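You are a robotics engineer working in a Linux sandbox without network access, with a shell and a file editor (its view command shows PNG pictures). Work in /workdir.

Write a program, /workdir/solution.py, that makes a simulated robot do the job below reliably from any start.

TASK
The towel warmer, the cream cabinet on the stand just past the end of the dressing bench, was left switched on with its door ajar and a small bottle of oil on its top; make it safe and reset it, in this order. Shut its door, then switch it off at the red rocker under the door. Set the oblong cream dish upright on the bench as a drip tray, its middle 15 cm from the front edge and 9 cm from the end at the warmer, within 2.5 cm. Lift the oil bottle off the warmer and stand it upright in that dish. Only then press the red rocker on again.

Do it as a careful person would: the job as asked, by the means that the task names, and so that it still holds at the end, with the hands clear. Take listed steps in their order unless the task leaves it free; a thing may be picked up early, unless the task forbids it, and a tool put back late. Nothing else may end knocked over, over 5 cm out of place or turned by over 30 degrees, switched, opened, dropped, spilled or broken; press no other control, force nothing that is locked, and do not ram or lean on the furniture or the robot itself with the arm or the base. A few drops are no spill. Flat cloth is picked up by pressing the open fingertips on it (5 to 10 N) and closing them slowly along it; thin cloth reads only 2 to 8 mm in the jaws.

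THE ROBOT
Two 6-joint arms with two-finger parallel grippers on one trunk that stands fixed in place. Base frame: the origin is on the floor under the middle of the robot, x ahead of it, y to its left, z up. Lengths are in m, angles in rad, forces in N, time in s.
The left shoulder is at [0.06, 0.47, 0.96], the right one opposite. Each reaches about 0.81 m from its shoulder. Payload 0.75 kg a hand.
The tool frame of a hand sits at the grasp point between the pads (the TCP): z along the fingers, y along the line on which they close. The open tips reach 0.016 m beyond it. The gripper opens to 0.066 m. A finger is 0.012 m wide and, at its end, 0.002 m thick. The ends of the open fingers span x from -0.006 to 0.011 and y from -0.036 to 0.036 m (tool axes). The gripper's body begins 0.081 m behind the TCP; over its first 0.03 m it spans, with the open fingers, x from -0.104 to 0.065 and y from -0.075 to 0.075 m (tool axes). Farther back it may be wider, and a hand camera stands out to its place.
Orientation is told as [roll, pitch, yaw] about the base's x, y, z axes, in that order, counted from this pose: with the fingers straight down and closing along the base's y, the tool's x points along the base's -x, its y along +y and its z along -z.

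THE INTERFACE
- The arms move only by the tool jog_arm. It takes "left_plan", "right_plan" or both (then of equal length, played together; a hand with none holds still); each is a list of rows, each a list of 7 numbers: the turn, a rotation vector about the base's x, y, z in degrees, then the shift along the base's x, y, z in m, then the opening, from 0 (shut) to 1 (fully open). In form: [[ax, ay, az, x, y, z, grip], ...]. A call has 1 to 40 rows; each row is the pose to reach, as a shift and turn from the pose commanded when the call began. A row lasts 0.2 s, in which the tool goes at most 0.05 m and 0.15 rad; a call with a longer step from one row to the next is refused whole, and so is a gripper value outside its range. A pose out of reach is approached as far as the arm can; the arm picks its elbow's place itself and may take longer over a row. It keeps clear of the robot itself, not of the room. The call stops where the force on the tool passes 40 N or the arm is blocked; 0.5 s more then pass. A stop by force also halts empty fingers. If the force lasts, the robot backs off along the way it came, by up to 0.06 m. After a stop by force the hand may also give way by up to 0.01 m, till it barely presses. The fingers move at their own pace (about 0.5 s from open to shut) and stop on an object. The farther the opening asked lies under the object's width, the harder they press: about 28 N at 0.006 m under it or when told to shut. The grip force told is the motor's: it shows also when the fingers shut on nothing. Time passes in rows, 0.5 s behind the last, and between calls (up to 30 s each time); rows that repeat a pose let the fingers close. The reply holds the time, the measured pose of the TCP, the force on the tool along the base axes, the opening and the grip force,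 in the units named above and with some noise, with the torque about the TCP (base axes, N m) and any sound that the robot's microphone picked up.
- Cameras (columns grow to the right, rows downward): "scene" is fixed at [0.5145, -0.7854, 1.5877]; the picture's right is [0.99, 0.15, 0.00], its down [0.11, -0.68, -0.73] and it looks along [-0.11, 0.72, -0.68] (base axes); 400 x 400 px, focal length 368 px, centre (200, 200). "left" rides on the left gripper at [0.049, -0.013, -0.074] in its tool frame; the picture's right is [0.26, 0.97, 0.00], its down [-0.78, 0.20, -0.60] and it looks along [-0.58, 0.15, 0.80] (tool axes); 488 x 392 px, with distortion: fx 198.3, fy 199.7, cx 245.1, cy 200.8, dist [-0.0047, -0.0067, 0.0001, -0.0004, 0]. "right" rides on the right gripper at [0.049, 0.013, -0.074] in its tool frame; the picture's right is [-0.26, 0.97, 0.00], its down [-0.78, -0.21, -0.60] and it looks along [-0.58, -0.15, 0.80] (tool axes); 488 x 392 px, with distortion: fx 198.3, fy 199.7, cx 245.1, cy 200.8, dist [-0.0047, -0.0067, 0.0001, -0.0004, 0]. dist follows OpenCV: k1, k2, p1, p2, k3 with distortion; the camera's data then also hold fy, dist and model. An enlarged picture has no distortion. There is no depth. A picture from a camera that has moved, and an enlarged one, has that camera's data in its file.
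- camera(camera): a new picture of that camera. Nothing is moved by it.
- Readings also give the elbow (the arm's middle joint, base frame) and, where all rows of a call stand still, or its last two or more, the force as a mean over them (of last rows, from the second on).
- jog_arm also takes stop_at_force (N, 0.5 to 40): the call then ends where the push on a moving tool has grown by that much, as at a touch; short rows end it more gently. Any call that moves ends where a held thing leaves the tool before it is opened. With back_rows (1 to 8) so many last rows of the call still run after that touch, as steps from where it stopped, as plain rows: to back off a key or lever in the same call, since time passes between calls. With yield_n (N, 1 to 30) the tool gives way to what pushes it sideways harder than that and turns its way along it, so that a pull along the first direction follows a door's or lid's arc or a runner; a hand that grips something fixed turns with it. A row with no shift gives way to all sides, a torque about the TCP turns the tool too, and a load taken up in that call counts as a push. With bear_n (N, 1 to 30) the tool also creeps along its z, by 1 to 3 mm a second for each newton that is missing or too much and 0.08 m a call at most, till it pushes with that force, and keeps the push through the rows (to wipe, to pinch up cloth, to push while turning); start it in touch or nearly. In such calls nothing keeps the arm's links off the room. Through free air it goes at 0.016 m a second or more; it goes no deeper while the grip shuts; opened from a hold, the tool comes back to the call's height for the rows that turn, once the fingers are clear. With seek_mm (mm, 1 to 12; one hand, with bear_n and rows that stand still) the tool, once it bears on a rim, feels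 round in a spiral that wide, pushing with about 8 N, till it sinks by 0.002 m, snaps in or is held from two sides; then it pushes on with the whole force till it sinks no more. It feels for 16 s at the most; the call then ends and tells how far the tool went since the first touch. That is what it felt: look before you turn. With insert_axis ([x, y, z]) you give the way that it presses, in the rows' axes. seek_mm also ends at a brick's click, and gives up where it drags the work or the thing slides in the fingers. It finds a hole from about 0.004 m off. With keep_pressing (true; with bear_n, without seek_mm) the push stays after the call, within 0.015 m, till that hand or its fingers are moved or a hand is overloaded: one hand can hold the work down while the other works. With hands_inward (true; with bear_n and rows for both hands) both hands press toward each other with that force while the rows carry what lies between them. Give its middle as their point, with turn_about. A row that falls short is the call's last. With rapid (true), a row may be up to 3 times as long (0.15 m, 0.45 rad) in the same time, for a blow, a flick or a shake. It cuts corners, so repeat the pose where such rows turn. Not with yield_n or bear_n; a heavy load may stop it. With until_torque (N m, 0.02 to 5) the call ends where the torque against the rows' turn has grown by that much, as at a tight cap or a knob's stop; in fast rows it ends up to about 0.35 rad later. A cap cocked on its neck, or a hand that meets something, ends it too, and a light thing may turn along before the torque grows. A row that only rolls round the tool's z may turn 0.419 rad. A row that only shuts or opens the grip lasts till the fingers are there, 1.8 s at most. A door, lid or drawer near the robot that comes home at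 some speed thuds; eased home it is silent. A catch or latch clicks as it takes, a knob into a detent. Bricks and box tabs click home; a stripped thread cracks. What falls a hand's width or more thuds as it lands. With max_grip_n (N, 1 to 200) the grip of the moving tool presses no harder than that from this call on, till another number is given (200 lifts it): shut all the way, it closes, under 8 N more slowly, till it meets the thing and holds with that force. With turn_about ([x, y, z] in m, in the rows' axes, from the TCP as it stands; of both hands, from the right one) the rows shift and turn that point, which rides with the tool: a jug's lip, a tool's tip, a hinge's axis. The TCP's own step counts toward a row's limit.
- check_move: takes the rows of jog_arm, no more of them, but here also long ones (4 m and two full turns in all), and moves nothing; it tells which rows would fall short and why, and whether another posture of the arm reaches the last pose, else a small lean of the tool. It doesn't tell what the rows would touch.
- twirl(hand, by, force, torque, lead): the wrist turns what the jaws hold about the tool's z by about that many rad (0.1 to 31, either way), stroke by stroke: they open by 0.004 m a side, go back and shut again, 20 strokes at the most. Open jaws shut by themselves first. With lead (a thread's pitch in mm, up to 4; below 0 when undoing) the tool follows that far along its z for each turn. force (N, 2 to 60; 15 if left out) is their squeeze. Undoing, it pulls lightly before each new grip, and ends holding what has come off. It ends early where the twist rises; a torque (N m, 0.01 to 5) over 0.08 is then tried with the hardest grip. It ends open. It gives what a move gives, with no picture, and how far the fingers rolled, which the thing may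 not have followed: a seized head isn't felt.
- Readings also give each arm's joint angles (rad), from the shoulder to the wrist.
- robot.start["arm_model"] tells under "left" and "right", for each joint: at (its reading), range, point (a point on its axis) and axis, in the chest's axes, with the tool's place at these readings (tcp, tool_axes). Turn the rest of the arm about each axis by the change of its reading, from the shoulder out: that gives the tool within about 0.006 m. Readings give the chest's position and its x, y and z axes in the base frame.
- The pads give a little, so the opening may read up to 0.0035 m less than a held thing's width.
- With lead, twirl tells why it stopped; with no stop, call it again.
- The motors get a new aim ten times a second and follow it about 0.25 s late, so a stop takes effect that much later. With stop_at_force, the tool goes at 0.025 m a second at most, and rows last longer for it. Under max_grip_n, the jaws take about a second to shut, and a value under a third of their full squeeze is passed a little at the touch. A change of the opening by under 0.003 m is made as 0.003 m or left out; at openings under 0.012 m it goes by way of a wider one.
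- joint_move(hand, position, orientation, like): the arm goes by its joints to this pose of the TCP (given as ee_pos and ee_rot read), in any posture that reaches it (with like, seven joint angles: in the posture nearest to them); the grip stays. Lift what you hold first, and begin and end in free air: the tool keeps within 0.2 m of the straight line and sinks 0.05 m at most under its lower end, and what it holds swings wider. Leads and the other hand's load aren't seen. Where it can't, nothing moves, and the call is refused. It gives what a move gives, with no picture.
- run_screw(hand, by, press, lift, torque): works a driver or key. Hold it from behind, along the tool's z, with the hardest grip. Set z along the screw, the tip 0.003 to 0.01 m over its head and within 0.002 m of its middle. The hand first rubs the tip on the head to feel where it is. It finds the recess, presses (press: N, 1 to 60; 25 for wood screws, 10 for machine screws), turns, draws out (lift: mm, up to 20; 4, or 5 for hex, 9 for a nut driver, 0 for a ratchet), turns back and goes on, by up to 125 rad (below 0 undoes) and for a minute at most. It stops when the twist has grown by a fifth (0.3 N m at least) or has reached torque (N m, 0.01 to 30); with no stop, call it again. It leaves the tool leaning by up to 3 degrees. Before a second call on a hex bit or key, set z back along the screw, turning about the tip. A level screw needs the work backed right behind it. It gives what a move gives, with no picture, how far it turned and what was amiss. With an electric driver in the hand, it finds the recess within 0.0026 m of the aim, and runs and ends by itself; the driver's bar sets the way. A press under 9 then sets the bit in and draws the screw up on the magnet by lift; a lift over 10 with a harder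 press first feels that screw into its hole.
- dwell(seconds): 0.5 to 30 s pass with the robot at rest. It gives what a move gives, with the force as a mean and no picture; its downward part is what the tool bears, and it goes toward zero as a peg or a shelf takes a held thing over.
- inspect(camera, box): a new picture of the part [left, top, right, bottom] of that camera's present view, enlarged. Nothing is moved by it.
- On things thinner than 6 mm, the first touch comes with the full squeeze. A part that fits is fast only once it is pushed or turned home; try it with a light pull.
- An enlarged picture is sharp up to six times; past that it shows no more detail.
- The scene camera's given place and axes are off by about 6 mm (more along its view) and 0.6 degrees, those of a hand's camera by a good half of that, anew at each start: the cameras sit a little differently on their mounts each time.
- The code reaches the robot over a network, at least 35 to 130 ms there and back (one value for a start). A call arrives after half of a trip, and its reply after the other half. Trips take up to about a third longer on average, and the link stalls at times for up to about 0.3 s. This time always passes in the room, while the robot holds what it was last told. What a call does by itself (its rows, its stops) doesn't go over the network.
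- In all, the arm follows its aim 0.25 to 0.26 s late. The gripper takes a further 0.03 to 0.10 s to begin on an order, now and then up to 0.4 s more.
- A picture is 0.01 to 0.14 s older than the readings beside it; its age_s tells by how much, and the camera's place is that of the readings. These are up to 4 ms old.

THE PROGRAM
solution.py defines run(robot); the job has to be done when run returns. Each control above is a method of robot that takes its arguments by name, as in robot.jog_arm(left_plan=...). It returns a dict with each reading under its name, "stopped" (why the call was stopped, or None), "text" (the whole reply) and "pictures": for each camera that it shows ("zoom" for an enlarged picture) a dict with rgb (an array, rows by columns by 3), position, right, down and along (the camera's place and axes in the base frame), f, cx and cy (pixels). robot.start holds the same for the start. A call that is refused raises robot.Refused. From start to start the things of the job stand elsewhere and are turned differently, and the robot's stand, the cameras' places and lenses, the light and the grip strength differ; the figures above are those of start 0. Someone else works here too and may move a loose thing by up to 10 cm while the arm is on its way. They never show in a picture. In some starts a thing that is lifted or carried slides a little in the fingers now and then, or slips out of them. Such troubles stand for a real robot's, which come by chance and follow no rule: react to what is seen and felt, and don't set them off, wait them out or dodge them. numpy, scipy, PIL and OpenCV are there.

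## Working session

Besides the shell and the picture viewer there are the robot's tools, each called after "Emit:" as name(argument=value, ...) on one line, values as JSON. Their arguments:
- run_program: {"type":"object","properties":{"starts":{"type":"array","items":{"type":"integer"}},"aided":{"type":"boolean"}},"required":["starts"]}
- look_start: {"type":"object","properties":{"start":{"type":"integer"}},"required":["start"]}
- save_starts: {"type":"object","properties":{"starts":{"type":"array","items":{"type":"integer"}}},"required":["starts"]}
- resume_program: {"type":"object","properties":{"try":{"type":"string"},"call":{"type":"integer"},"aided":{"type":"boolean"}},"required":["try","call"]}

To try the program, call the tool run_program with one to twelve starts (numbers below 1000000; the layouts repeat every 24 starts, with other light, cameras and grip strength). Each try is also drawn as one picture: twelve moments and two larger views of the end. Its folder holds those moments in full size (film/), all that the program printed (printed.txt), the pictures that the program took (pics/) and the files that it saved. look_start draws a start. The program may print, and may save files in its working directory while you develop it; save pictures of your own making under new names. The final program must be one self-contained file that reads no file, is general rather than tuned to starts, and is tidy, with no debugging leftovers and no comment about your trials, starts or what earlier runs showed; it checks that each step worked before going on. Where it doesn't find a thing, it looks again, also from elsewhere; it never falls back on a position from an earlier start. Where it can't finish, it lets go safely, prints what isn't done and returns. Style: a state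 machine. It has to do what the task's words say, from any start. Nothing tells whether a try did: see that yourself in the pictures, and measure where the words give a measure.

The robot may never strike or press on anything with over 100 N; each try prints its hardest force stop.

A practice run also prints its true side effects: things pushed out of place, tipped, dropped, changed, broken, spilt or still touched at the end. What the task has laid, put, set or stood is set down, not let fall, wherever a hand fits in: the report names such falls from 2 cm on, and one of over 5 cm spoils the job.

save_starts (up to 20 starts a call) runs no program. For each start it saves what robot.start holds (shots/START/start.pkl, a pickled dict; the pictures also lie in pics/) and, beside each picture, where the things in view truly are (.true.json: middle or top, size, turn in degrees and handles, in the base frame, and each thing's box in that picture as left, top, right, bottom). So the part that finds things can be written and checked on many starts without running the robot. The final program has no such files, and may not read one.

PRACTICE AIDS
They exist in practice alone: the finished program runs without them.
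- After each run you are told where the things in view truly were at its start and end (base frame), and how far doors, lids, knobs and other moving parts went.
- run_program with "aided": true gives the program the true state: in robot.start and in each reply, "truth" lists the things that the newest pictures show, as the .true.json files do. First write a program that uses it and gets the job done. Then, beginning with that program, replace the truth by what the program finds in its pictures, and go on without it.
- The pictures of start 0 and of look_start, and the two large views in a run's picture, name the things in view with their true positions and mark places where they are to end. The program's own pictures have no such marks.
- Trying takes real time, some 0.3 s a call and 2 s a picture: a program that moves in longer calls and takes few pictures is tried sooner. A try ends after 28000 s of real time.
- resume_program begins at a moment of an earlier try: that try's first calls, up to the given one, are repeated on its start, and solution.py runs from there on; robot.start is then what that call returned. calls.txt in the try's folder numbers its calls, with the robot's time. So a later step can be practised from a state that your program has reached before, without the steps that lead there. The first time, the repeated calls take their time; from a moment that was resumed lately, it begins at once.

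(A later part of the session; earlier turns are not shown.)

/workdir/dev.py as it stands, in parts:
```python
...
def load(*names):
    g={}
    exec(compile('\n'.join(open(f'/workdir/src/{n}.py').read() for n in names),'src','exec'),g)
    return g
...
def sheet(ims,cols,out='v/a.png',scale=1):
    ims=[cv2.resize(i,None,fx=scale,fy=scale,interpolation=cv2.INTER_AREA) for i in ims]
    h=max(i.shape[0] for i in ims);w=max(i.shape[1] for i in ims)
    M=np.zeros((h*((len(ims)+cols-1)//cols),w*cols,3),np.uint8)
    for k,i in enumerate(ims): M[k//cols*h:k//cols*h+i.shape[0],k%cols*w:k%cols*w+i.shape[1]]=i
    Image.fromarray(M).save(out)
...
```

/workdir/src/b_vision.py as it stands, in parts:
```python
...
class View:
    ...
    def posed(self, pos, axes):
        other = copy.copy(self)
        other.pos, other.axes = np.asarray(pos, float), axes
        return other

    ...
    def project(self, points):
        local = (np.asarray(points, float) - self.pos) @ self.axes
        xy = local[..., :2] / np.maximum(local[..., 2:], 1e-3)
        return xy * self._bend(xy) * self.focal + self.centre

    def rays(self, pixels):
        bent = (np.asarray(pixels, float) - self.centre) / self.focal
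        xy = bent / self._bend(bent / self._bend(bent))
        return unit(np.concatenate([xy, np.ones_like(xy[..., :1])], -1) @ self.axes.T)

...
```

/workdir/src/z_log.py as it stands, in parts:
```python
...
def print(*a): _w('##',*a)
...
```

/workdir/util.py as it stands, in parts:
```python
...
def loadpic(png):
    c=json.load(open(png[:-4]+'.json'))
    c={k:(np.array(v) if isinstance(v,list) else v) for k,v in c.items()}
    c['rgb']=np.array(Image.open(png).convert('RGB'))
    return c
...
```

```bash
cd /workdir && grep -v truth runs/011_start19/log.txt | sed -n '18,400p' | cut -c1-170
```

```text
[26] look left off=[ 0.7 -0.1 -0.1 -4.8 -0.4 -3.7]
## rocker [ 0.0063 -0.016  -0.0008] [np.True_, np.True_]
[27] t=24.8 l glide p=[0.488  0.1725 0.8428] err=[-0.7 -0.9  0.8] rot=0.3 w=0.0 F=[-10.7, 6.6, 5.3] 
[28] t=26.1 l glide p=[0.504  0.1723 0.8418] err=[-0.7 -0.9 -0.2] rot=1.0 w=0.0 F=[-10.6, 6.6, 6.3] 
[29] look left off=[ 0.7 -0.1 -0.1 -4.8 -0.4 -3.7]
[30] t=27.0 l _play p=[0.5057 0.1727 0.8419] err=[-3.4  3.9 -6.1] w=0.0 F=[-10.0, 8.5, 5.8] 
[31] t=27.7 l _play p=[0.5066 0.1727 0.8414] err=[-5.1  2.9 -6.6] w=0.0 F=[-14.1, 7.6, 6.8] 
[32] t=28.5 l _play p=[0.5076 0.171  0.8409] err=[-6.1  1.1 -7.2] w=0.0 F=[-15.6, 7.5, 6.5]  heard: click
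[32] t=28.5 l feel p=[0.5076 0.171  0.8409] err=[-30.9  -1.8  -1.1] rot=2.1 w=0.0 F=[-15.6, 7.5, 6.5]  heard: click
[33] look left off=[ 0.7 -0.1 -0.1 -4.8 -0.4 -3.7]
[34] t=29.7 l glide p=[0.4787 0.1738 0.8419] err=[-0.1  0.2 -0.1] rot=0.4 w=0.0 F=[11.1, -7.3, -11.6] 
[35] t=30.9 l glide p=[0.4562 0.2213 0.8784] err=[-1.3 -1.  -2.6] rot=0.5 w=0.0 F=[10.8, -7.5, -9.0] 
[36] look left off=[ 0.7 -0.1 -0.1 -4.8 -0.4 -3.7]
## lamp False
[37] t=32.8 l travel p=[0.3611 0.2883 1.1017] err=[-0.2  0.7  1.7] rot=0.2 w=0.0 F=[10.0, -6.6, 2.2] 
[43] t=36.4 r travel p=[ 0.3505 -0.4702  1.0989] err=[ 0.4 -0.1 -1.2] rot=0.3 w=0.066 F=[10.0, -1.6, 8.7] 
[44] t=37.7 r travel p=[ 0.439  -0.3339  0.9727] err=[-1.2  0.9 -1.1] rot=0.3 w=0.066 F=[1.6, 0.3, 6.5] 
[45] look right off=[ 0.5  0.2  0.2 -0.3  0.6 -2.5]
[47] look right off=[ 0.5  0.2  0.2 -0.3  0.6 -2.5]
## dish [ 0.4982 -0.3107  0.8495] 0.006162546402478637 0.9191176470588235
[48] t=43.3 r grip p=[ 0.4384 -0.3325  0.9708]  w=0.036 F=[1.3, 0.6, 4.5] 
[49] t=44.9 r glide p=[ 0.4764 -0.3654  0.9172] err=[-2.8 -1.5 -2.9] rot=0.5 w=0.036 F=[-13.3, -2.2, -2.3] 
[50] t=45.6 r glide p=[ 0.4795 -0.364   0.9194] err=[ 0.2 -0.1 -0.7] rot=0.4 w=0.036 F=[-12.5, -3.4, -1.2] 
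[51] look right off=[ 0.5  0.2  0.2 -0.3  0.6 -2.5]
## dish [ 0.4976 -0.3116  0.8493] 0.002281038145323445 0.8369565217391305 68.0
[52] t=46.9 r glide p=[ 0.4891 -0.359   0.8995] err=[1.4 0.9 2.3] rot=0.4 w=0.036 F=[-12.5, -1.8, 1.2] 
[53] t=48.6 r glide p=[ 0.4987 -0.3547  0.8751] err=[1.7 0.4 0.5] rot=0.7 w=0.036 F=[-11.2, -2.4, 3.1] 
[54] look right off=[ 0.5  0.2  0.2 -0.3  0.6 -2.5]
[55] t=51.0 r grip p=[ 0.5    -0.3534  0.8754]  w=0.004 F=[-12.2, -2.9, 1.4] 
[56] t=52.6 r glide p=[ 0.4959 -0.3556  0.9029] err=[-1.1 -0.6 -1.6] rot=0.4 w=0.0032 F=[-1.4, 0.0, -10.7] 
[57] look right off=[ 0.5  0.2  0.2 -0.3  0.6 -2.5]
## held [ 0.0044 -0.0033  0.0046] [-5.2  0.1 -0.3] 0.6176470588235294
[58] t=55.9 r glide p=[ 0.5494 -0.1748  0.9041] err=[-0.1 -0.4 -1.2] rot=0.4 w=0.0032 F=[-17.5, -10.9, -2.8] 
[59] look right off=[ 0.5  0.2  0.2 -0.3  0.6 -2.5]
## held [-0.0014  0.0005 -0.0058] [ 5.2 -2.2 -3.4] 0.25
[60] t=57.3 r glide p=[ 0.5476 -0.1757  0.8849] err=[-2.  -1.3 -2.3] rot=0.7 w=0.0032 F=[4.5, 1.2, 5.0] 
[61] t=58.1 r _play p=[ 0.5479 -0.175   0.8836] err=[ -4.1  -0.5 -27. ] w=0.0032 F=[17.8, 11.1, -2.1] 
[62] t=58.9 r _play p=[ 0.5485 -0.1756  0.8837] err=[-1.8 -0.1 -3.3] w=0.0032 F=[0.2, 1.1, 6.1] 
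[63] t=59.6 r _play p=[ 0.548  -0.1757  0.882 ] err=[-2.3 -0.3 -3.1] w=0.0032 F=[-2.8, -0.7, 6.1] 
[64] t=60.4 r _play p=[ 0.5489 -0.1748  0.882 ] err=[-1.6  0.5 -1.2] w=0.0032 F=[2.8, 2.6, 6.7] 
[64] t=60.4 r feel p=[ 0.5489 -0.1748  0.882 ] err=[-0.7 -0.4 21.8] rot=0.5 w=0.0032 F=[2.8, 2.6, 6.7] 
[65] t=62.9 r grip p=[ 0.549  -0.1761  0.878 ]  w=0.0328 F=[3.6, 2.1, 5.0] 
[66] t=64.9 r glide p=[ 0.5307 -0.1841  0.9252] err=[0.4 1.6 1.8] rot=0.4 w=0.0328 F=[17.8, 9.7, -2.4] 
[67] t=66.2 r grip p=[ 0.5308 -0.1848  0.9262]  w=0.066 F=[13.9, 8.2, -1.6] 
[68] t=68.4 r glide p=[ 0.4954 -0.1704  0.9536] err=[ 0.8 -1.  -0.3] rot=0.5 w=0.066 F=[14.1, 9.7, -0.9] 
[69] look right off=[ 0.5  0.2  0.2 -0.1  0.7 -2.4]
## placed [-0.0042 -0.0009  0.0001]
[70] t=70.5 r travel p=[ 0.35   -0.467   1.1015] err=[-0.1  3.1  1.4] rot=1.2 w=0.066 F=[8.6, 0.0, 6.1] 
[76] t=72.4 l travel p=[0.3803 0.3079 1.22  ] err=[-1.   0.4  0. ] rot=0.5 w=0.0 F=[3.2, 0.0, -8.9] 
[77] t=74.0 l grip p=[0.3808 0.3094 1.2215]  w=0.0656 F=[5.6, -0.4, -1.6] 
[78] t=75.1 l travel p=[0.482  0.2837 1.2296] err=[-0.8 -0.6  3.6] rot=0.6 w=0.0656 F=[-9.8, 5.1, -7.2] 
[79] look left off=[ 0.9 -0.1 -0.1 -4.9 -0.3 -3.6]
## bottle [ 0.0008 -0.0134  0.0028] 0.9791666666666666
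[80] t=77.5 l glide p=[0.536  0.2498 1.2283] err=[ 0.3  0.6 -1.4] rot=0.3 w=0.0656 F=[-11.7, 8.1, -9.2] 
[81] look left off=[ 0.9 -0.1 -0.1 -4.9 -0.3 -3.6]
## bottle [-0.0018 -0.0006  0.0003] 0.9534883720930233
[82] t=79.1 l glide p=[0.577  0.2276 1.2182] err=[-1.  -0.4 -0.6] rot=0.1 w=0.0656 F=[-14.0, 8.3, -8.0] 
[83] look left off=[ 0.9 -0.1 -0.1 -4.9 -0.3 -3.6]
## bottle [-0.0012  0.0003 -0.0002] 0.8974358974358975
[84] t=82.0 l grip p=[0.5777 0.2267 1.2201]  w=0.02 F=[-10.2, 6.1, 0.1] 
[85] t=83.6 l glide p=[0.578  0.2244 1.2393] err=[ 0.4 -2.2 -0.7] rot=0.3 w=0.02 F=[-16.1, 7.1, -11.0] 
[86] look left off=[ 0.9 -0.1 -0.1 -4.9 -0.3 -3.6]
## held [ 0.0002  0.0001 -0.0007] [-0.003 -0.013  1.   ] 0.9230769230769231
[87] t=87.6 l glide p=[0.407  0.0478 1.2405] err=[1.7 1.2 2.6] rot=0.5 w=0.02 F=[-9.5, 13.3, -10.1] 
[88] t=92.8 l glide p=[0.4029 0.0465 0.9063] err=[-2.4 -0.1 -1.6] rot=0.5 w=0.02 F=[3.3, -1.7, 6.7] 
[89] t=94.4 l glide p=[0.4543 0.0164 0.9059] err=[-1.  -0.1 -1.9] rot=0.4 w=0.02 F=[-10.2, 11.5, 5.1] 
[90] t=95.1 l glide p=[0.4567 0.0166 0.9059] err=[ 1.4  0.  -2. ] rot=0.4 w=0.02 F=[1.7, -1.0, -8.7] 
[91] look left off=[ 0.9 -0.1 -0.1 -4.9 -0.3 -3.6]
## held [ 0.0008 -0.0008 -0.0008] [-0.02   0.001  1.   ] 0.7692307692307693
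[92] t=96.4 l glide p=[0.4545 0.0161 0.8928] err=[-0.8 -0.5  0.9] rot=0.5 w=0.02 F=[1.4, -3.4, 5.0] 
[93] t=97.2 l _play p=[0.4542 0.0165 0.8892] err=[-2.8  3.1 -8.8] w=0.02 F=[-10.5, 11.9, 5.2] 
[94] t=97.9 l _play p=[0.4545 0.0162 0.8888] err=[-2.6  2.8 -8. ] w=0.02 F=[-7.8, 11.1, 5.9] 
[95] t=98.7 l _play p=[0.4543 0.0163 0.887 ] err=[-2.9  3.1 -8.1] w=0.02 F=[-7.8, 10.2, 6.1] 
[96] t=99.4 l _play p=[0.4543 0.0167 0.8837] err=[-2.8  3.4 -9.1] w=0.02 F=[-6.9, 9.1, 6.6] 
[97] t=100.2 l _play p=[0.4546 0.0164 0.8827] err=[-2.6  3.2 -8.5] w=0.02 F=[-7.7, 8.7, 7.5] 
[98] t=100.9 l _play p=[0.4544 0.0166 0.8796] err=[-2.7  3.3 -9.3] w=0.02 F=[-7.1, 10.1, 6.5] 
[99] t=101.7 l _play p=[0.4548 0.0167 0.879 ] err=[-2.5  3.6 -8.3] w=0.02 F=[-7.8, 10.0, 6.3] 
[100] t=102.4 l _play p=[0.4556 0.0168 0.8781] err=[-1.7  3.7 -7.2] w=0.02 F=[-7.8, 10.7, 9.5] 
[101] t=103.2 l _play p=[0.4557 0.0167 0.8781] err=[-1.6  3.6 -5.3] w=0.02 F=[-9.1, 10.8, 9.3] 
[102] t=104.0 l _play p=[0.4565 0.0157 0.8799] err=[-0.8  2.7 -1.5] w=0.02 F=[-8.5, 11.6, 10.7] 
[102] t=104.0 l feel p=[0.4565 0.0157 0.8799] err=[ 1.2 -0.9 22.1] rot=0.6 w=0.02 F=[-8.5, 11.6, 10.7] 
[103] t=108.3 l grip p=[0.4553 0.0155 0.8732]  w=0.066 F=[-6.0, 5.1, 7.2] 
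[104] t=110.5 l glide p=[0.4048 0.0726 0.89  ] err=[ 0.6 -1.7 -1.3] rot=0.3 w=0.066 F=[7.4, -10.7, -11.0] 
[105] look left off=[ 1.1 -0.1 -0.1 -5.  -0.3 -3.5]
## stood [0.0034 0.0004 0.002 ]
[106] t=112.3 l travel p=[0.3417 0.176  1.0022] err=[ 0.4 -1.5  2.2] rot=0.5 w=0.066 F=[8.0, -11.6, -5.8] 
[107] t=114.0 l travel p=[0.3604 0.3365 1.0996] err=[-0.9 -1.  -0.4] rot=0.5 w=0.066 F=[3.1, -1.6, -10.2] 
## tilt 54.0
[108] t=115.7 r travel p=[ 0.384  -0.0739  1.0109] err=[ 1.9 -0.2  1.8] rot=0.6 w=0.066 F=[-8.5, -11.8, -2.3] 
[109] t=116.9 r grip p=[ 0.3835 -0.0728  1.0117]  w=0.066 F=[-9.0, -11.2, -3.6] 
[110] t=117.9 r travel p=[ 0.4218 -0.0236  0.9478] err=[-1.   0.1  1.5] rot=0.2 w=0.066 F=[-9.8, -13.1, -1.5] 
[111] look right off=[ 0.1  0.2  0.2 -0.   0.7 -2.8]
## bottle [ 0.0026  0.0124 -0.0028] 0.8333333333333334
[112] t=119.9 r glide p=[0.4401 0.0079 0.9134] err=[-0.6  0.6 -1.1] rot=0.2 w=0.066 F=[-10.2, -14.9, 1.1] 
[113] look right off=[ 0.1  0.2  0.2 -0.   0.7 -2.8]
## bottle [-0.0006 -0.0009  0.0005] 0.7708333333333334
[114] t=121.6 r glide p=[0.4574 0.0295 0.8735] err=[-1.   0.2 -1. ] rot=0.2 w=0.066 F=[-13.8, -16.0, 1.9] 
[115] look right off=[ 0.1  0.2  0.2 -0.   0.7 -2.8]
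## bottle [-0.0012 -0.001   0.0011] 0.8125
[116] t=124.7 r grip p=[0.4594 0.0312 0.8753]  w=0.022 F=[-10.6, -12.5, -0.6] 
[117] t=126.2 r glide p=[0.4608 0.032  0.8961] err=[1.4 0.8 0.8] rot=0.2 w=0.022 F=[-1.6, -2.6, -9.8] 
[118] look right off=[ 0.1  0.2  0.2 -0.   0.7 -2.8]
## held [-0.0025 -0.0008  0.0031] [-0.039 -0.011  0.999] 0.7631578947368421
[119] t=127.9 r glide p=[0.4597 0.0201 0.9658] err=[ 0.9 -0.8 -0.8] rot=0.3 w=0.022 F=[-2.8, -1.7, -9.0] 
[120] t=130.8 r glide p=[ 0.5488 -0.1294  0.9659] err=[-0.5 -0.  -0.7] rot=0.3 w=0.022 F=[17.8, 13.6, 1.2] 
[121] t=131.6 r glide p=[ 0.5497 -0.1298  0.9657] err=[ 0.4 -0.5  1.2] rot=0.1 w=0.022 F=[18.6, 12.6, 0.3] 
[122] look right off=[ 0.1  0.2  0.2 -0.   0.7 -2.8]
## held [-0.0032 -0.0005  0.0027] [-0.046 -0.021  0.999] 0.8421052631578947
[123] t=133.1 r glide p=[ 0.5495 -0.1309  0.945 ] err=[ 0.2 -1.6 -3.5] rot=0.5 w=0.022 F=[4.3, 3.2, 5.4] 
[124] t=133.8 r _play p=[ 0.5488 -0.1303  0.9415] err=[-1.5  0.3 -5.9] w=0.022 F=[-3.8, -0.7, 2.5] 
[125] t=134.6 r _play p=[ 0.5487 -0.1304  0.9391] err=[-1.6  0.3 -6.4] w=0.022 F=[-0.7, -0.1, 4.8] 
[126] t=135.3 r _play p=[ 0.5488 -0.1303  0.939 ] err=[-1.6  0.3 -4.7] w=0.022 F=[2.4, 2.6, 5.1] 
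[127] t=136.1 r _play p=[ 0.5489 -0.1303  0.9358] err=[-1.5  0.3 -6. ] w=0.022 F=[3.8, 2.8, 5.9] 
[128] t=136.8 r _play p=[ 0.5494 -0.1299  0.935 ] err=[-1.   0.6 -4.8] w=0.022 F=[2.5, 2.9, 5.7] 
[129] t=137.6 r _play p=[ 0.5495 -0.1299  0.9344] err=[-1.1  0.6 -3.5] w=0.022 F=[1.1, 1.6, 6.2] 
[130] t=138.4 r _play p=[ 0.5502 -0.13    0.9334] err=[ 0.9 -1.4 -2.6] w=0.022 F=[4.8, 2.8, 7.2] 
[131] t=139.2 r _play p=[ 0.5505 -0.1293  0.9334] err=[ 1.1 -0.7 -0.7] w=0.022 F=[8.1, 5.4, 9.9] 
[131] t=139.2 r feel p=[ 0.5505 -0.1293  0.9334] err=[ 1.1  0.  18.8] rot=0.3 w=0.022 F=[8.1, 5.4, 9.9] 
[132] t=143.6 r grip p=[ 0.5491 -0.1304  0.9277]  w=0.066 F=[-2.4, -2.1, 1.4] 
[133] t=146.0 r glide p=[ 0.5113 -0.1559  0.9977] err=[0.8 1.4 5.3] rot=1.1 w=0.066 F=[15.5, 11.0, 0.3] 
[134] look right off=[ 0.   0.2  0.2 -0.   0.8 -2.8]
## stood [-0.0002 -0.0005  0.    ]
[135] t=148.0 r travel p=[ 0.351  -0.4697  1.1039] err=[0.9 0.4 3.8] rot=0.8 w=0.066 F=[10.0, 0.6, 6.2] 
[136] t=149.7 l travel p=[0.4398 0.2366 0.9426] err=[ 0.7  2.7 -0.6] rot=0.9 w=0.066 F=[1.6, -1.5, 6.8] 
[137] t=151.2 l grip p=[0.4384 0.2349 0.9413]  w=0.0 F=[-1.2, -1.4, 4.4] 
[138] t=152.4 l glide p=[0.4585 0.2212 0.8827] err=[ 0.9 -1.1  1.7] rot=0.5 w=0.0 F=[-9.4, 5.9, 6.3] 
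[139] look left off=[ 1.2 -0.1 -0.1 -5.1 -0.4 -3.4]
[140] t=153.5 l glide p=[0.4266 0.1835 0.879 ] err=[ 1.   1.1 -2. ] rot=0.2 w=0.0 F=[9.8, -7.1, -8.4] 
[141] look left off=[ 1.3 -0.1 -0.1 -5.2 -0.4 -3.4]
## rocker [ 0.0054 -0.0086  0.0012] [np.False_, np.False_]
[142] t=155.2 l glide p=[0.4882 0.1727 0.8433] err=[ 0.4 -0.2 -0.6] rot=0.5 w=0.0 F=[-11.6, 6.8, 5.3] 
[143] t=156.6 l glide p=[0.5028 0.1721 0.8428] err=[-1.  -0.6 -1.2] rot=0.2 w=0.0 F=[-10.8, 7.1, 5.9] 
[144] look left off=[ 1.3 -0.1 -0.1 -5.2 -0.4 -3.4]
[145] t=157.4 l _play p=[0.5039 0.1716 0.843 ] err=[-5.3  1.1 -5.6] w=0.0 F=[-11.5, 6.8, 6.0] 
[146] t=158.3 l _play p=[0.5067 0.1725 0.8417] err=[-4.3  2.  -7. ] w=0.0 F=[-10.3, 6.6, 6.3] 
[147] t=159.0 l _play p=[0.508  0.1722 0.843 ] err=[-5.   1.7 -5.7] w=0.0 F=[-10.9, 5.7, 6.3] 
[148] t=159.8 l _play p=[0.5102 0.1722 0.8427] err=[-4.7  1.7 -6.2] w=0.0 F=[-11.6, 6.2, 5.9] 
[149] t=160.7 l _play p=[0.511  0.1711 0.8417] err=[-5.8  0.5 -7.4] w=0.0 F=[-15.0, 8.5, 7.5] 
[150] t=161.4 l _play p=[0.5115 0.1714 0.8411] err=[-7.3  0.8 -8. ] w=0.0 F=[-17.0, 9.4, 7.5] 
[151] t=162.2 l _play p=[0.5116 0.1701 0.8397] err=[-9.1 -0.4 -9.5] w=0.0 F=[-20.1, 9.1, 6.1] 
[152] t=163.0 l _play p=[0.5115 0.1698 0.8384] err=[-11.1  -0.8 -10.9] w=0.0 F=[-20.3, 11.4, 7.3] 
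[153] t=163.7 l _play p=[0.5126 0.1692 0.8377] err=[-12.   -1.3 -11.7] w=0.0 F=[-26.7, 13.2, 8.0] 
[154] t=164.5 l _play p=[0.5128 0.1691 0.836 ] err=[-13.7  -1.5 -13.5] w=0.0 F=[-30.6, 14.8, 8.0] 
[154] t=164.5 l feel p=[0.5128 0.1691 0.836 ] err=[-24.8  -3.1  -7.9] rot=2.1 w=0.0 F=[-30.6, 14.8, 8.0] 
[155] look left off=[ 1.3 -0.1 -0.1 -5.2 -0.4 -3.4]
[156] t=166.0 l glide p=[0.4759 0.171  0.844 ] err=[-1.9 -2.   0. ] rot=0.2 w=0.0 F=[10.3, -7.5, -10.3] 
[157] t=167.2 l glide p=[0.4566 0.2207 0.8805] err=[-1.  -1.6 -0.5] rot=0.4 w=0.0 F=[9.7, -7.1, -10.4] 
[158] look left off=[ 1.3 -0.1 -0.1 -5.2 -0.4 -3.4]
## lamp False
[159] t=169.1 l travel p=[0.3597 0.2878 1.1003] err=[-1.6  0.3  0.3] rot=0.2 w=0.0 F=[10.9, -7.2, 2.6] 
```

View /workdir/runs/011_start19/film.png

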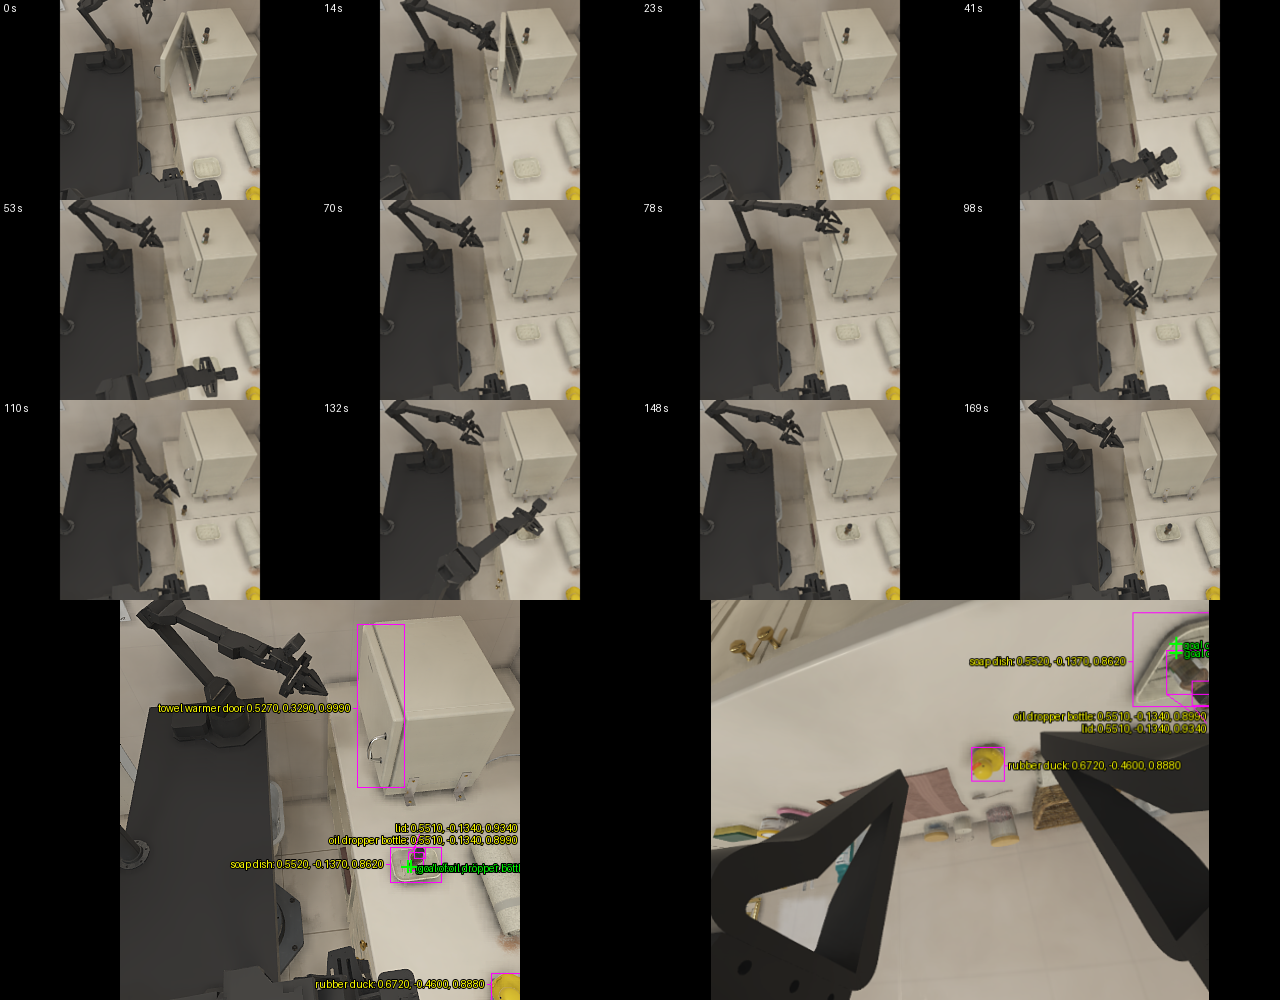

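```bash
cd /workdir && ls runs/011_start19/pics/*left.png runs/011_start7/pics/*left.png | tr '\n' ' '; grep -v truth runs/011_start7/log.txt | cut -c1-170 | awk '/rocker/{f=1} f{print} /lamp/{f=0}'; grep -v truth runs/011_start7/log.txt | grep -n -i -E "##|stop|force" | cut -c1-200; echo; grep -v truth runs/011_start2/log.txt | cut -c1-170 | sed -n '18,200p'
```

```text
runs/011_start19/pics/000_left.png runs/011_start19/pics/010_left.png runs/011_start19/pics/026_left.png runs/011_start19/pics/029_left.png runs/011_start19/pics/032_left.png runs/011_start19/pics/037_left.png runs/011_start19/pics/040_left.png runs/011_start19/pics/089_left.png runs/011_start19/pics/092_left.png runs/011_start19/pics/094_left.png runs/011_start19/pics/098_left.png runs/011_start19/pics/104_left.png runs/011_start19/pics/121_left.png runs/011_start19/pics/160_left.png runs/011_start19/pics/162_left.png runs/011_start19/pics/166_left.png runs/011_start19/pics/177_left.png runs/011_start19/pics/181_left.png runs/011_start7/pics/000_left.png runs/011_start7/pics/010_left.png runs/011_start7/pics/026_left.png runs/011_start7/pics/029_left.png runs/011_start7/pics/033_left.png runs/011_start7/pics/048_left.png runs/011_start7/pics/053_left.png runs/011_start7/pics/103_left.png runs/011_start7/pics/105_left.png runs/011_start7/pics/107_left.png runs/011_start7/pics/111_left.png runs/011_start7/pics/118_left.png runs/011_start7/pics/134_left.png runs/011_start7/pics/171_left.png runs/011_start7/pics/173_left.png runs/011_start7/pics/177_left.png runs/011_start7/pics/185_left.png runs/011_start7/pics/188_left.png ## rocker [-0.002   0.0108  0.0014] [np.True_, np.True_]
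[27] t=24.6 l glide p=[0.4799 0.2954 0.8426] err=[-1.2 -2.8 -1.5] rot=1.1 w=0.0 F=[-9.7, 3.4, 8.1] 
[28] t=25.4 l glide p=[0.4814 0.2992 0.8434] err=[ 0.4  1.  -0.7] rot=0.2 w=0.0 F=[11.8, -4.4, -11.1] 
[29] t=26.8 l glide p=[0.4968 0.2975 0.8433] err=[-0.2 -0.4 -0.8] rot=0.2 w=0.0 F=[-11.3, 3.0, 5.2] 
[30] look left off=[0.1 0.  0.  2.2 0.1 0.6]
[31] t=27.6 l _play p=[0.4988 0.2976 0.8429] err=[-4.7  0.5 -4.6] w=0.0 F=[-12.0, 3.5, 5.8] 
[32] t=28.4 l _play p=[0.5013 0.2988 0.8437] err=[-4.   1.6 -3.9] w=0.0 F=[-10.2, 6.2, 5.1] 
[33] t=29.1 l _play p=[0.5032 0.298  0.843 ] err=[-4.1  0.9 -4.7] w=0.0 F=[-12.1, 3.1, 5.8] 
[34] t=29.9 l _play p=[0.5046 0.2975 0.8436] err=[-4.5  0.3 -4.3] w=0.0 F=[-12.2, 2.6, 5.9] 
[35] t=30.6 l _play p=[0.5063 0.2972 0.8429] err=[-4.8  0.  -5.1] w=0.0 F=[-11.9, 3.3, 6.1] 
[36] t=31.4 l _play p=[0.5084 0.2971 0.8432] err=[-4.5 -0.  -4.8] w=0.0 F=[-11.2, 3.1, 5.9] 
[37] t=32.2 l _play p=[0.51   0.2975 0.8432] err=[-4.9  0.4 -4.9] w=0.0 F=[-10.7, 3.9, 6.6] 
[38] t=33.0 l _play p=[0.512  0.2978 0.8425] err=[-4.7  0.6 -5.7] w=0.0 F=[-12.1, 3.1, 5.6] 
[39] t=33.7 l _play p=[0.5148 0.2976 0.844 ] err=[-3.9  0.5 -4.3] w=0.0 F=[-12.8, 2.4, 5.7] 
[40] t=34.5 l _play p=[0.5147 0.2971 0.8438] err=[-5.9 -0.  -4.6] w=0.0 F=[-22.3, 6.2, 9.3] 
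[41] t=35.2 l _play p=[0.5153 0.2977 0.8437] err=[-7.2  0.6 -4.8] w=0.0 F=[-29.7, 8.3, 11.3] 
[42] t=36.3 l _play p=[0.5137 0.2945 0.8432]  w=0.0 F=[-3.3, -0.8, 0.4] stopped in row 1 (left hand): the force on the tool passed its limit at 40 N (the readings are fro
[42] t=36.3 l feel p=[0.5137 0.2945 0.8432] err=[-17.2  -2.9  -1. ] rot=1.4 w=0.0 F=[-3.3, -0.8, 0.4] stopped in row 1 (left hand): the force on the tool passed its limit
[43] look left off=[0.1 0.  0.  2.2 0.1 0.6]
[45] t=38.7 l glide p=[0.4716 0.3003 0.8451] err=[0.5 2.  1. ] rot=0.5 w=0.0 F=[10.8, -4.5, -10.6] 
[46] t=39.7 l glide p=[0.4524 0.3103 0.8813] err=[-0.5 -0.6  0.3] rot=0.2 w=0.0 F=[10.3, -3.6, -12.2] 
[47] look left off=[0.  0.  0.  2.2 0.  0.5]
## lamp True
## rocker [ 0.0021  0.0009 -0.0011] [np.True_, np.True_]
[151] t=163.6 l glide p=[0.4839 0.2787 0.8393] err=[-1.4 -2.  -2.4] rot=0.7 w=0.0 F=[-7.5, 3.9, 7.8] 
[152] t=164.5 l glide p=[0.4837 0.2793 0.8419] err=[-1.5 -1.5  0.2] rot=0.6 w=0.0 F=[10.4, -4.5, -10.7] 
[153] t=165.9 l glide p=[0.4999 0.279  0.8415] err=[-1.3 -1.5 -0.1] rot=0.5 w=0.0 F=[-12.3, 4.0, 4.8] 
[154] look left off=[-0.9  0.   0.   3.   0.1 -0.6]
[155] t=166.7 l _play p=[0.5009 0.2789 0.8404] err=[-5.2  1.7 -5.4] w=0.0 F=[-11.8, 4.7, 5.4] 
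[156] t=167.5 l _play p=[0.5031 0.2799 0.8403] err=[-5.6  0.9 -5.6] w=0.0 F=[-11.2, 3.1, 5.5] 
[157] t=168.3 l _play p=[0.5061 0.2796 0.8414] err=[-4.6  0.6 -4.5] w=0.0 F=[-11.6, 4.4, 5.4] 
[158] t=169.0 l _play p=[0.5073 0.2802 0.8409] err=[-5.4  1.1 -5.1] w=0.0 F=[-12.4, 3.6, 5.6] 
[159] t=169.8 l _play p=[0.5099 0.2815 0.8411] err=[-4.8  2.4 -4.9] w=0.0 F=[-11.4, 5.4, 6.2] 
[160] t=170.6 l _play p=[0.5114 0.2808 0.8409] err=[-5.2  1.6 -5.1] w=0.0 F=[-14.6, 4.5, 7.4]  heard: click
[160] t=170.6 l feel p=[0.5114 0.2808 0.8409] err=[-23.7   0.8  -0.7] rot=0.6 w=0.0 F=[-14.6, 4.5, 7.4]  heard: click
[161] look left off=[-0.9  0.   0.   3.   0.1 -0.6]
[162] t=172.0 l glide p=[0.477  0.2828 0.8418] err=[1.7 1.9 0.2] rot=0.4 w=0.0 F=[11.6, -4.4, -11.5] 
[163] t=173.0 l glide p=[0.4538 0.3098 0.8812] err=[ 0.9 -1.1  0.2] rot=0.2 w=0.0 F=[9.9, -4.4, -11.4] 
[164] look left off=[-0.9  0.   0.   3.   0.1 -0.6]
## lamp False
12:## door 0.0035625355754401013
19:## rocker [-0.002   0.0108  0.0014] [np.True_, np.True_]
35:[42] t=36.3 l _play p=[0.5137 0.2945 0.8432]  w=0.0 F=[-3.3, -0.8, 0.4] stopped in row 1 (left hand): the force on the tool passed its limit at 40 N (the readings are from after the stop); the comm
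36:[42] t=36.3 l feel p=[0.5137 0.2945 0.8432] err=[-17.2  -2.9  -1. ] rot=1.4 w=0.0 F=[-3.3, -0.8, 0.4] stopped in row 1 (left hand): the force on the tool passed its limit at 40 N (the readings are 
41:## lamp True
47:## dish [ 0.6315 -0.1877  0.8531] -0.001106234375139226 0.8014705882352942
51:## dish [ 0.6308 -0.1873  0.853 ] -0.004369551474839347 0.8365384615384616 68.0
59:## held [ 0.0038 -0.0034  0.0027] [-5.2  0.8 -0.7] 0.6756756756756757
63:## held [ 0.0032 -0.0032  0.0016] [-5.6  0.5 -0.6] 0.7083333333333334
74:## placed [-0.0019  0.0024  0.0044]
80:## bottle [ 0.0221 -0.0026  0.0057] 1.0
83:## bottle [-0.0051  0.0017 -0.0007] 0.5609756097560976
86:## bottle [-0.0113  0.0012 -0.0024] 0.9444444444444444
90:## held [-0.0013  0.0006  0.0018] [0.001 0.015 1.   ] 0.9166666666666666
96:## held [-0.0009  0.0007 -0.0005] [ 0.007 -0.014  1.   ] 0.8333333333333334
112:## stood [-0.0011 -0.0034  0.0004]
115:## tilt 46.0
120:## bottle [ 0.0077 -0.0055  0.0039] 0.9791666666666666
123:## bottle [-0.0001 -0.0006  0.0016] 0.875
126:## bottle [ 0.0004  0.0012 -0.0008] 0.875
130:## held [0.0003 0.0003 0.0004] [ 0.034 -0.009  0.999] 0.7142857142857143
135:## held [-0.0039 -0.0011  0.0002] [ 0.006 -0.004  1.   ] 0.8235294117647058
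147:## stood [ 0.0061  0.0016 -0.0019]
155:## rocker [ 0.0021  0.0009 -0.0011] [np.True_, np.True_]
171:## lamp False

[26] t=23.5 l glide p=[0.4775 0.1275 0.8835] err=[ 1.2 -3.2  2.5] rot=0.8 w=0.0 F=[-0.3, 1.8, -9.6] 
[27] look left off=[ 0.1 -0.  -0.  -1.4 -0.1  0.3]
## rocker [ 0.0009  0.0011 -0.0006] [np.True_, np.True_]
[28] t=25.1 l glide p=[0.5312 0.1364 0.8417] err=[-2.8 -0.8 -0.4] rot=0.1 w=0.0 F=[-11.0, 8.4, 5.4] 
[29] t=26.5 l glide p=[0.5508 0.1383 0.8401] err=[ 0.9  1.3 -2. ] rot=0.7 w=0.0 F=[-13.1, 7.2, 5.4] 
[30] look left off=[ 0.1 -0.  -0.  -1.4 -0.1  0.3]
[31] t=27.3 l _play p=[0.5523 0.1374 0.8412] err=[-3.7  4.2 -6.6] w=0.0 F=[-12.3, 8.1, 5.7] 
[32] t=28.1 l _play p=[0.5544 0.137  0.8412] err=[-5.2  1.3 -6.8] w=0.0 F=[-12.2, 9.0, 5.1] 
[33] t=28.9 l _play p=[0.5561 0.1363 0.8409] err=[-5.5  0.7 -7.3] w=0.0 F=[-13.4, 8.6, 5.0] 
[34] t=29.6 l _play p=[0.5591 0.1378 0.8403] err=[-4.3  2.2 -8. ] w=0.0 F=[-13.3, 8.3, 6.0] 
[35] t=30.4 l _play p=[0.5605 0.137  0.8404] err=[-5.   1.5 -8.1] w=0.0 F=[-16.8, 8.8, 5.5] 
[36] t=31.1 l _play p=[0.5611 0.1361 0.8391] err=[-6.2  0.7 -9.6] w=0.0 F=[-19.8, 11.1, 6.3] 
[37] t=31.8 l _play p=[0.5611 0.1355 0.8383] err=[ -8.2   0.2 -10.6] w=0.0 F=[-25.0, 13.6, 7.8] 
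[38] t=32.6 l _play p=[0.561  0.1353 0.8368] err=[-10.3   0.1 -12.3] w=0.0 F=[-32.3, 17.9, 9.2] 
[39] t=33.3 l _play p=[0.5615 0.133  0.8372] err=[-11.7  -2.1 -12. ] w=0.0 F=[-32.1, 18.2, 10.2]  heard: click
[39] t=33.3 l feel p=[0.5615 0.133  0.8372] err=[-22.3  -3.5  -4.9] rot=1.9 w=0.0 F=[-32.1, 18.2, 10.2]  heard: click
[40] look left off=[ 0.1 -0.  -0.  -1.4 -0.1  0.3]
[41] t=34.7 l glide p=[0.5232 0.1371 0.8412] err=[-0.9 -0.3 -0.9] rot=0.4 w=0.0 F=[12.4, -8.7, -9.3] 
[42] t=35.7 l glide p=[0.5093 0.1685 0.8794] err=[-0.3 -2.4 -1.5] rot=0.7 w=0.0 F=[9.2, -7.9, -10.3] 
[43] look left off=[ 0.2 -0.  -0.  -1.4 -0.   0.3]
## lamp False
[44] t=37.4 l travel p=[0.4104 0.2375 1.1003] err=[-1.8  3.1  0.3] rot=0.4 w=0.0 F=[11.2, -7.9, 0.5] 
[50] t=40.6 r travel p=[ 0.3493 -0.4698  1.0974] err=[-0.7  0.1 -2.6] rot=0.9 w=0.066 F=[13.7, -1.1, 7.6] 
[51] t=42.1 r travel p=[ 0.4754 -0.2363  0.9767] err=[-0.4  0.8  0.9] rot=0.3 w=0.066 F=[-12.6, -7.9, -0.6] 
[52] look right off=[ 0.4 -0.  -0.  -1.6 -0.  -1.9]
[54] look right off=[ 0.4 -0.  -0.  -1.6 -0.  -1.9]
## dish [ 0.5395 -0.2045  0.849 ] 0.005287162695564551 0.7573529411764706
[55] t=47.5 r grip p=[ 0.4758 -0.2332  0.9767]  w=0.036 F=[-9.4, -6.2, -0.3] 
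[56] t=49.4 r glide p=[ 0.5216 -0.2599  0.9181] err=[ 1.1 -2.2 -1.5] rot=0.1 w=0.036 F=[-16.0, -7.4, -2.2] 
[57] look right off=[ 0.4 -0.  -0.  -1.6 -0.  -1.9]
## dish [ 0.5308 -0.2418  0.8501] 0.07765487480528213 0.7964601769911505 68.0
[58] t=50.9 r glide p=[ 0.5245 -0.2899  0.8964] err=[-0.2  0.8 -1.6] rot=0.5 w=0.036 F=[3.1, 1.3, 6.5] 
[59] t=52.3 r glide p=[ 0.5345 -0.2826  0.8815] err=[0.9 2.6 6.1] rot=1.0 w=0.036 F=[-16.1, -5.9, 5.8] 
[60] t=53.2 r glide p=[ 0.5352 -0.2828  0.8813] err=[1.6 2.4 6. ] rot=1.0 w=0.0354 F=[7.4, 4.4, 17.4] 
[61] look right off=[ 0.4 -0.  -0.  -1.6 -0.  -1.9]
[62] t=55.2 r grip p=[ 0.5348 -0.2877  0.8772]  w=0.0 F=[4.4, -0.2, 11.1] 
[63] t=56.7 r glide p=[ 0.5331 -0.286   0.9036] err=[-0.5 -0.8 -1.8] rot=1.0 w=0.0 F=[-0.6, -1.6, -10.1] 
[64] look right off=[ 0.4 -0.  -0.  -1.6 -0.  -1.9]
## held [-0.0019  0.0012 -0.0021] [3.7 1.1 2.4] 0.23684210526315788
[65] t=58.6 r glide p=[ 0.5965 -0.2312  0.8972] err=[-2.1 -0.3 -8.1] rot=1.1 w=0.0 F=[-19.5, -9.4, -1.5] 
[66] t=59.5 r glide p=[ 0.6018 -0.2345  0.9089] err=[ 3.3 -3.6  3.6] rot=0.7 w=0.0 F=[4.4, 2.6, -5.3] 
[67] look right off=[ 0.4 -0.  -0.  -1.6 -0.  -1.9]
## held [ 0.0018  0.0058 -0.0009] [ 1.6 -3.5  0.1] 0.10810810810810811
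[68] t=61.1 r glide p=[ 0.596  -0.2325  0.8826] err=[-2.6 -1.6 -4.7] rot=0.6 w=0.0 F=[3.9, 1.2, 6.4] 
[69] t=61.9 r _play p=[ 0.597  -0.2324  0.8818] err=[ -3.3  -2.4 -30.7] w=0.0 F=[24.5, 9.3, -3.1] 
[70] t=62.6 r _play p=[ 0.5968 -0.2326  0.8809] err=[-1.2 -1.5 -1.7] w=0.0 F=[2.2, 2.1, 6.0] 
[71] t=63.4 r _play p=[ 0.5966 -0.2327  0.8795] err=[-1.5 -1.6 -0.9] w=0.0 F=[3.8, 1.8, 6.0] 
[72] t=64.1 r _play p=[ 0.596  -0.2327  0.8762] err=[-2.5 -1.7 -2.7] w=0.0 F=[4.6, 3.0, 6.2] 
[73] t=64.9 r _play p=[ 0.5964 -0.2325  0.8748] err=[-2.2 -1.6 -2. ] w=0.0 F=[-8.4, -4.1, 5.3] 
[74] t=65.6 r _play p=[ 0.5964 -0.2325  0.8737] err=[-2.5 -1.7 -1.5] w=0.0 F=[-11.1, -5.8, 5.7] 
[75] t=66.3 r _play p=[ 0.597  -0.2323  0.8728] err=[-2.1 -1.7 -0.2] w=0.0 F=[-13.4, -5.1, 6.6] 
[75] t=66.3 r feel p=[ 0.597  -0.2323  0.8728] err=[-1.6 -1.4 12.6] rot=0.1 w=0.0 F=[-13.4, -5.1, 6.6] 
[76] t=68.7 r grip p=[ 0.5971 -0.2252  0.8731]  w=0.032 F=[3.9, 3.0, 6.5] 
[77] t=70.8 r glide p=[ 0.5796 -0.2349  0.9213] err=[ 1.2 -0.1  2.9] rot=0.6 w=0.0326 F=[18.7, 9.0, -2.6] 
[78] t=72.2 r grip p=[ 0.5782 -0.2355  0.9206]  w=0.066 F=[15.5, 6.9, -4.5] 
[79] t=74.3 r glide p=[ 0.5411 -0.2193  0.9575] err=[ 1.7 -0.5  3.6] rot=0.3 w=0.066 F=[18.0, 9.7, -1.1] 
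[80] look right off=[ 0.3 -0.  -0.  -1.6 -0.  -2. ]
Traceback (most recent call last):
  File "solution.py", line 1041, in run
    try: _run(_R(robot))
         ~~~~^^^^^^^^^^^
  File "solution.py", line 999, in run
    state = states[state]()
  File "solution.py", line 924, in set_dish
    print("placed", (self.dish.pos - goal).round(4))
                     ^^^^^^^^^^^^^
AttributeError: 'NoneType' object has no attribute 'pos'
```

```bash
cd /workdir && python3 -c "
from dev import *
ims=[]
for r,ns in (('011_start7',('033','048','177','185')),('011_start19',('032','037','166','177'))):
  for n in ns:
    im=loadpic(f'runs/{r}/pics/{n}_left.png')['rgb'][120:270,190:370]
    im=cv2.resize(im,None,fx=2.6,fy=2.6,interpolation=cv2.INTER_CUBIC)
    cv2.putText(im,r[-2:]+' '+n,(5,20),0,.7,(0,0,255),2)
    ims.append(im)
sheet(ims,4)
"
```

```text
(no output)
```

View /workdir/v/a.png

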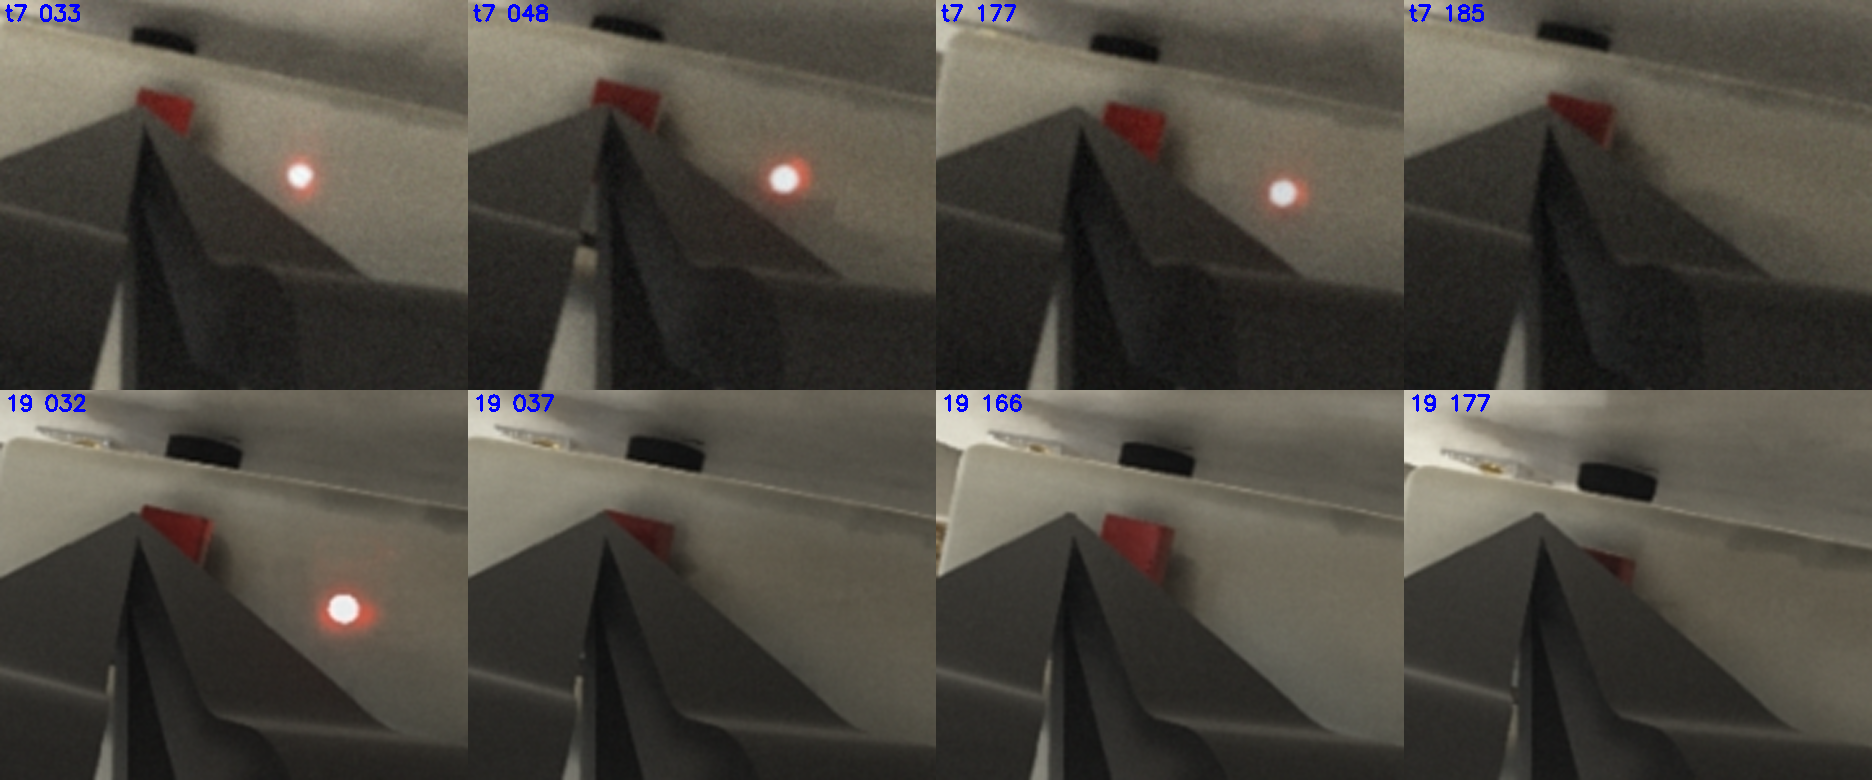

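```bash
cd /workdir && cat > t_r1.py <<'E'
from dev import *
g=load('a_head','b_vision','c_things','c_loose','d_arm')
def looks(r):
    L=pickle.load(open(f'runs/{r}/log.pkl','rb'));out=[]
    fs={s:sorted(glob.glob(f'runs/{r}/pics/*_{s}.png'))[1:] for s in('left','right')}
    for n,side,pos,axes,w,pose,off in L:
        f=fs[side].pop(0);v=g['View'](loadpic(f)).posed(pos,axes);out.append((n,side,f,v,w,pose,off))
    return out
if __name__=='__main__':
  ims=[]
  for r,ns in (('011_start7',(24,26,30,43,148,150,154,161)),('011_start19',(24,26,29,33,139,141,144,155))):
    L=[l for l in looks(r) if l[1]=='left'];print([l[0] for l in L])
    L=[l for l in L if l[0] in ns]
    for k in range(0,len(L),4):
      grp=L[k:k+4];guess=np.array([0.528,0.28 if '7' in r[-1] else 0.18,0.834])
      sights=[(l[3].pos,l[3].rays(g['find_rocker'](l[3],guess,.04))) for l in grp[:2]]
      R=g['meeting_point'](sights,guess);print(R,[s[1] for s in sights])
      for n,side,f,v,w,(p,A),off in grp:
        im=cv2.resize(v.rgb,None,fx=2.6,fy=2.6,interpolation=cv2.INTER_CUBIC)
        for P,c in ((R,(0,255,0)),(p+A@[-0.0016,0.003,0.0158],(0,255,255)),(p+A@[0.0078,0,0.0158],(255,255,0))):
            x=(v.project(P)+.5)*2.6;cv2.circle(im,tuple(x.astype(int)),3,c,-1)
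        ims.append(im[270:600,494:900])
        print(n,'tip',(p+A@[-0.0016,0.003,0.0158]-R)*1e3,'cam',A.T@(v.pos-p))
  sheet(ims,4)
E
python3 t_r1.py
```

```text
[9, 24, 26, 30, 43, 47, 90, 92, 94, 97, 102, 116, 148, 150, 154, 161, 164]
[0.5259 0.2912 0.8354] [array([ 0.9443, -0.2518, -0.2119]), array([ 0.9807, -0.0608, -0.1856])]
24 tip [-58.8322  17.377   39.4486] cam [ 0.0498 -0.0109 -0.0743]
26 tip [-81.5702 -25.8866  39.9952] cam [ 0.0494 -0.0112 -0.0749]
30 tip [-14.2155   3.6234   2.1447] cam [ 0.0504 -0.0105 -0.075 ]
43 tip [2.6697 0.6586 1.9492] cam [ 0.0502 -0.0103 -0.075 ]
[0.53   0.2814 0.8329] [array([ 0.928 , -0.3018, -0.2187]), array([ 0.9769, -0.0981, -0.1901])]
148 tip [-61.2245  27.1422  42.7899] cam [ 0.0506 -0.0108 -0.0747]
150 tip [-86.1549 -19.5997  42.3892] cam [ 0.0502 -0.0112 -0.0752]
154 tip [-15.3682  -5.5957   2.8872] cam [ 0.0502 -0.011  -0.0751]
161 tip [-3.7336 -3.3949  2.2251] cam [ 0.05   -0.0105 -0.0753]
[9, 24, 26, 29, 33, 36, 79, 81, 83, 86, 91, 105, 139, 141, 144, 155, 158]
[0.5327 0.1635 0.8332] [array([ 0.828 , -0.5277, -0.1898]), array([ 0.9316, -0.3274, -0.1578])]
24 tip [-59.5345  54.6787  43.9647] cam [ 0.0523 -0.0094 -0.069 ]
26 tip [-93.6475  12.3795  39.4453] cam [ 0.0517 -0.0102 -0.0695]
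29 tip [-14.8062   3.0049   2.8807] cam [ 0.0512 -0.0102 -0.0693]
33 tip [-11.1665   1.7252   1.9229] cam [ 0.0513 -0.0094 -0.0693]
[0.5318 0.1708 0.8352] [array([ 0.848 , -0.4961, -0.1866]), array([ 0.9408, -0.3029, -0.1524])]
139 tip [-58.6419  45.531   42.2389] cam [ 0.0517 -0.0092 -0.0688]
141 tip [-91.3128   6.2777  38.1487] cam [ 0.0517 -0.0106 -0.0697]
144 tip [-15.0654  -4.5361   1.8804] cam [ 0.0513 -0.0096 -0.0695]
155 tip [-5.1313 -7.3424 -5.2368] cam [ 0.0511 -0.0099 -0.0693]
```

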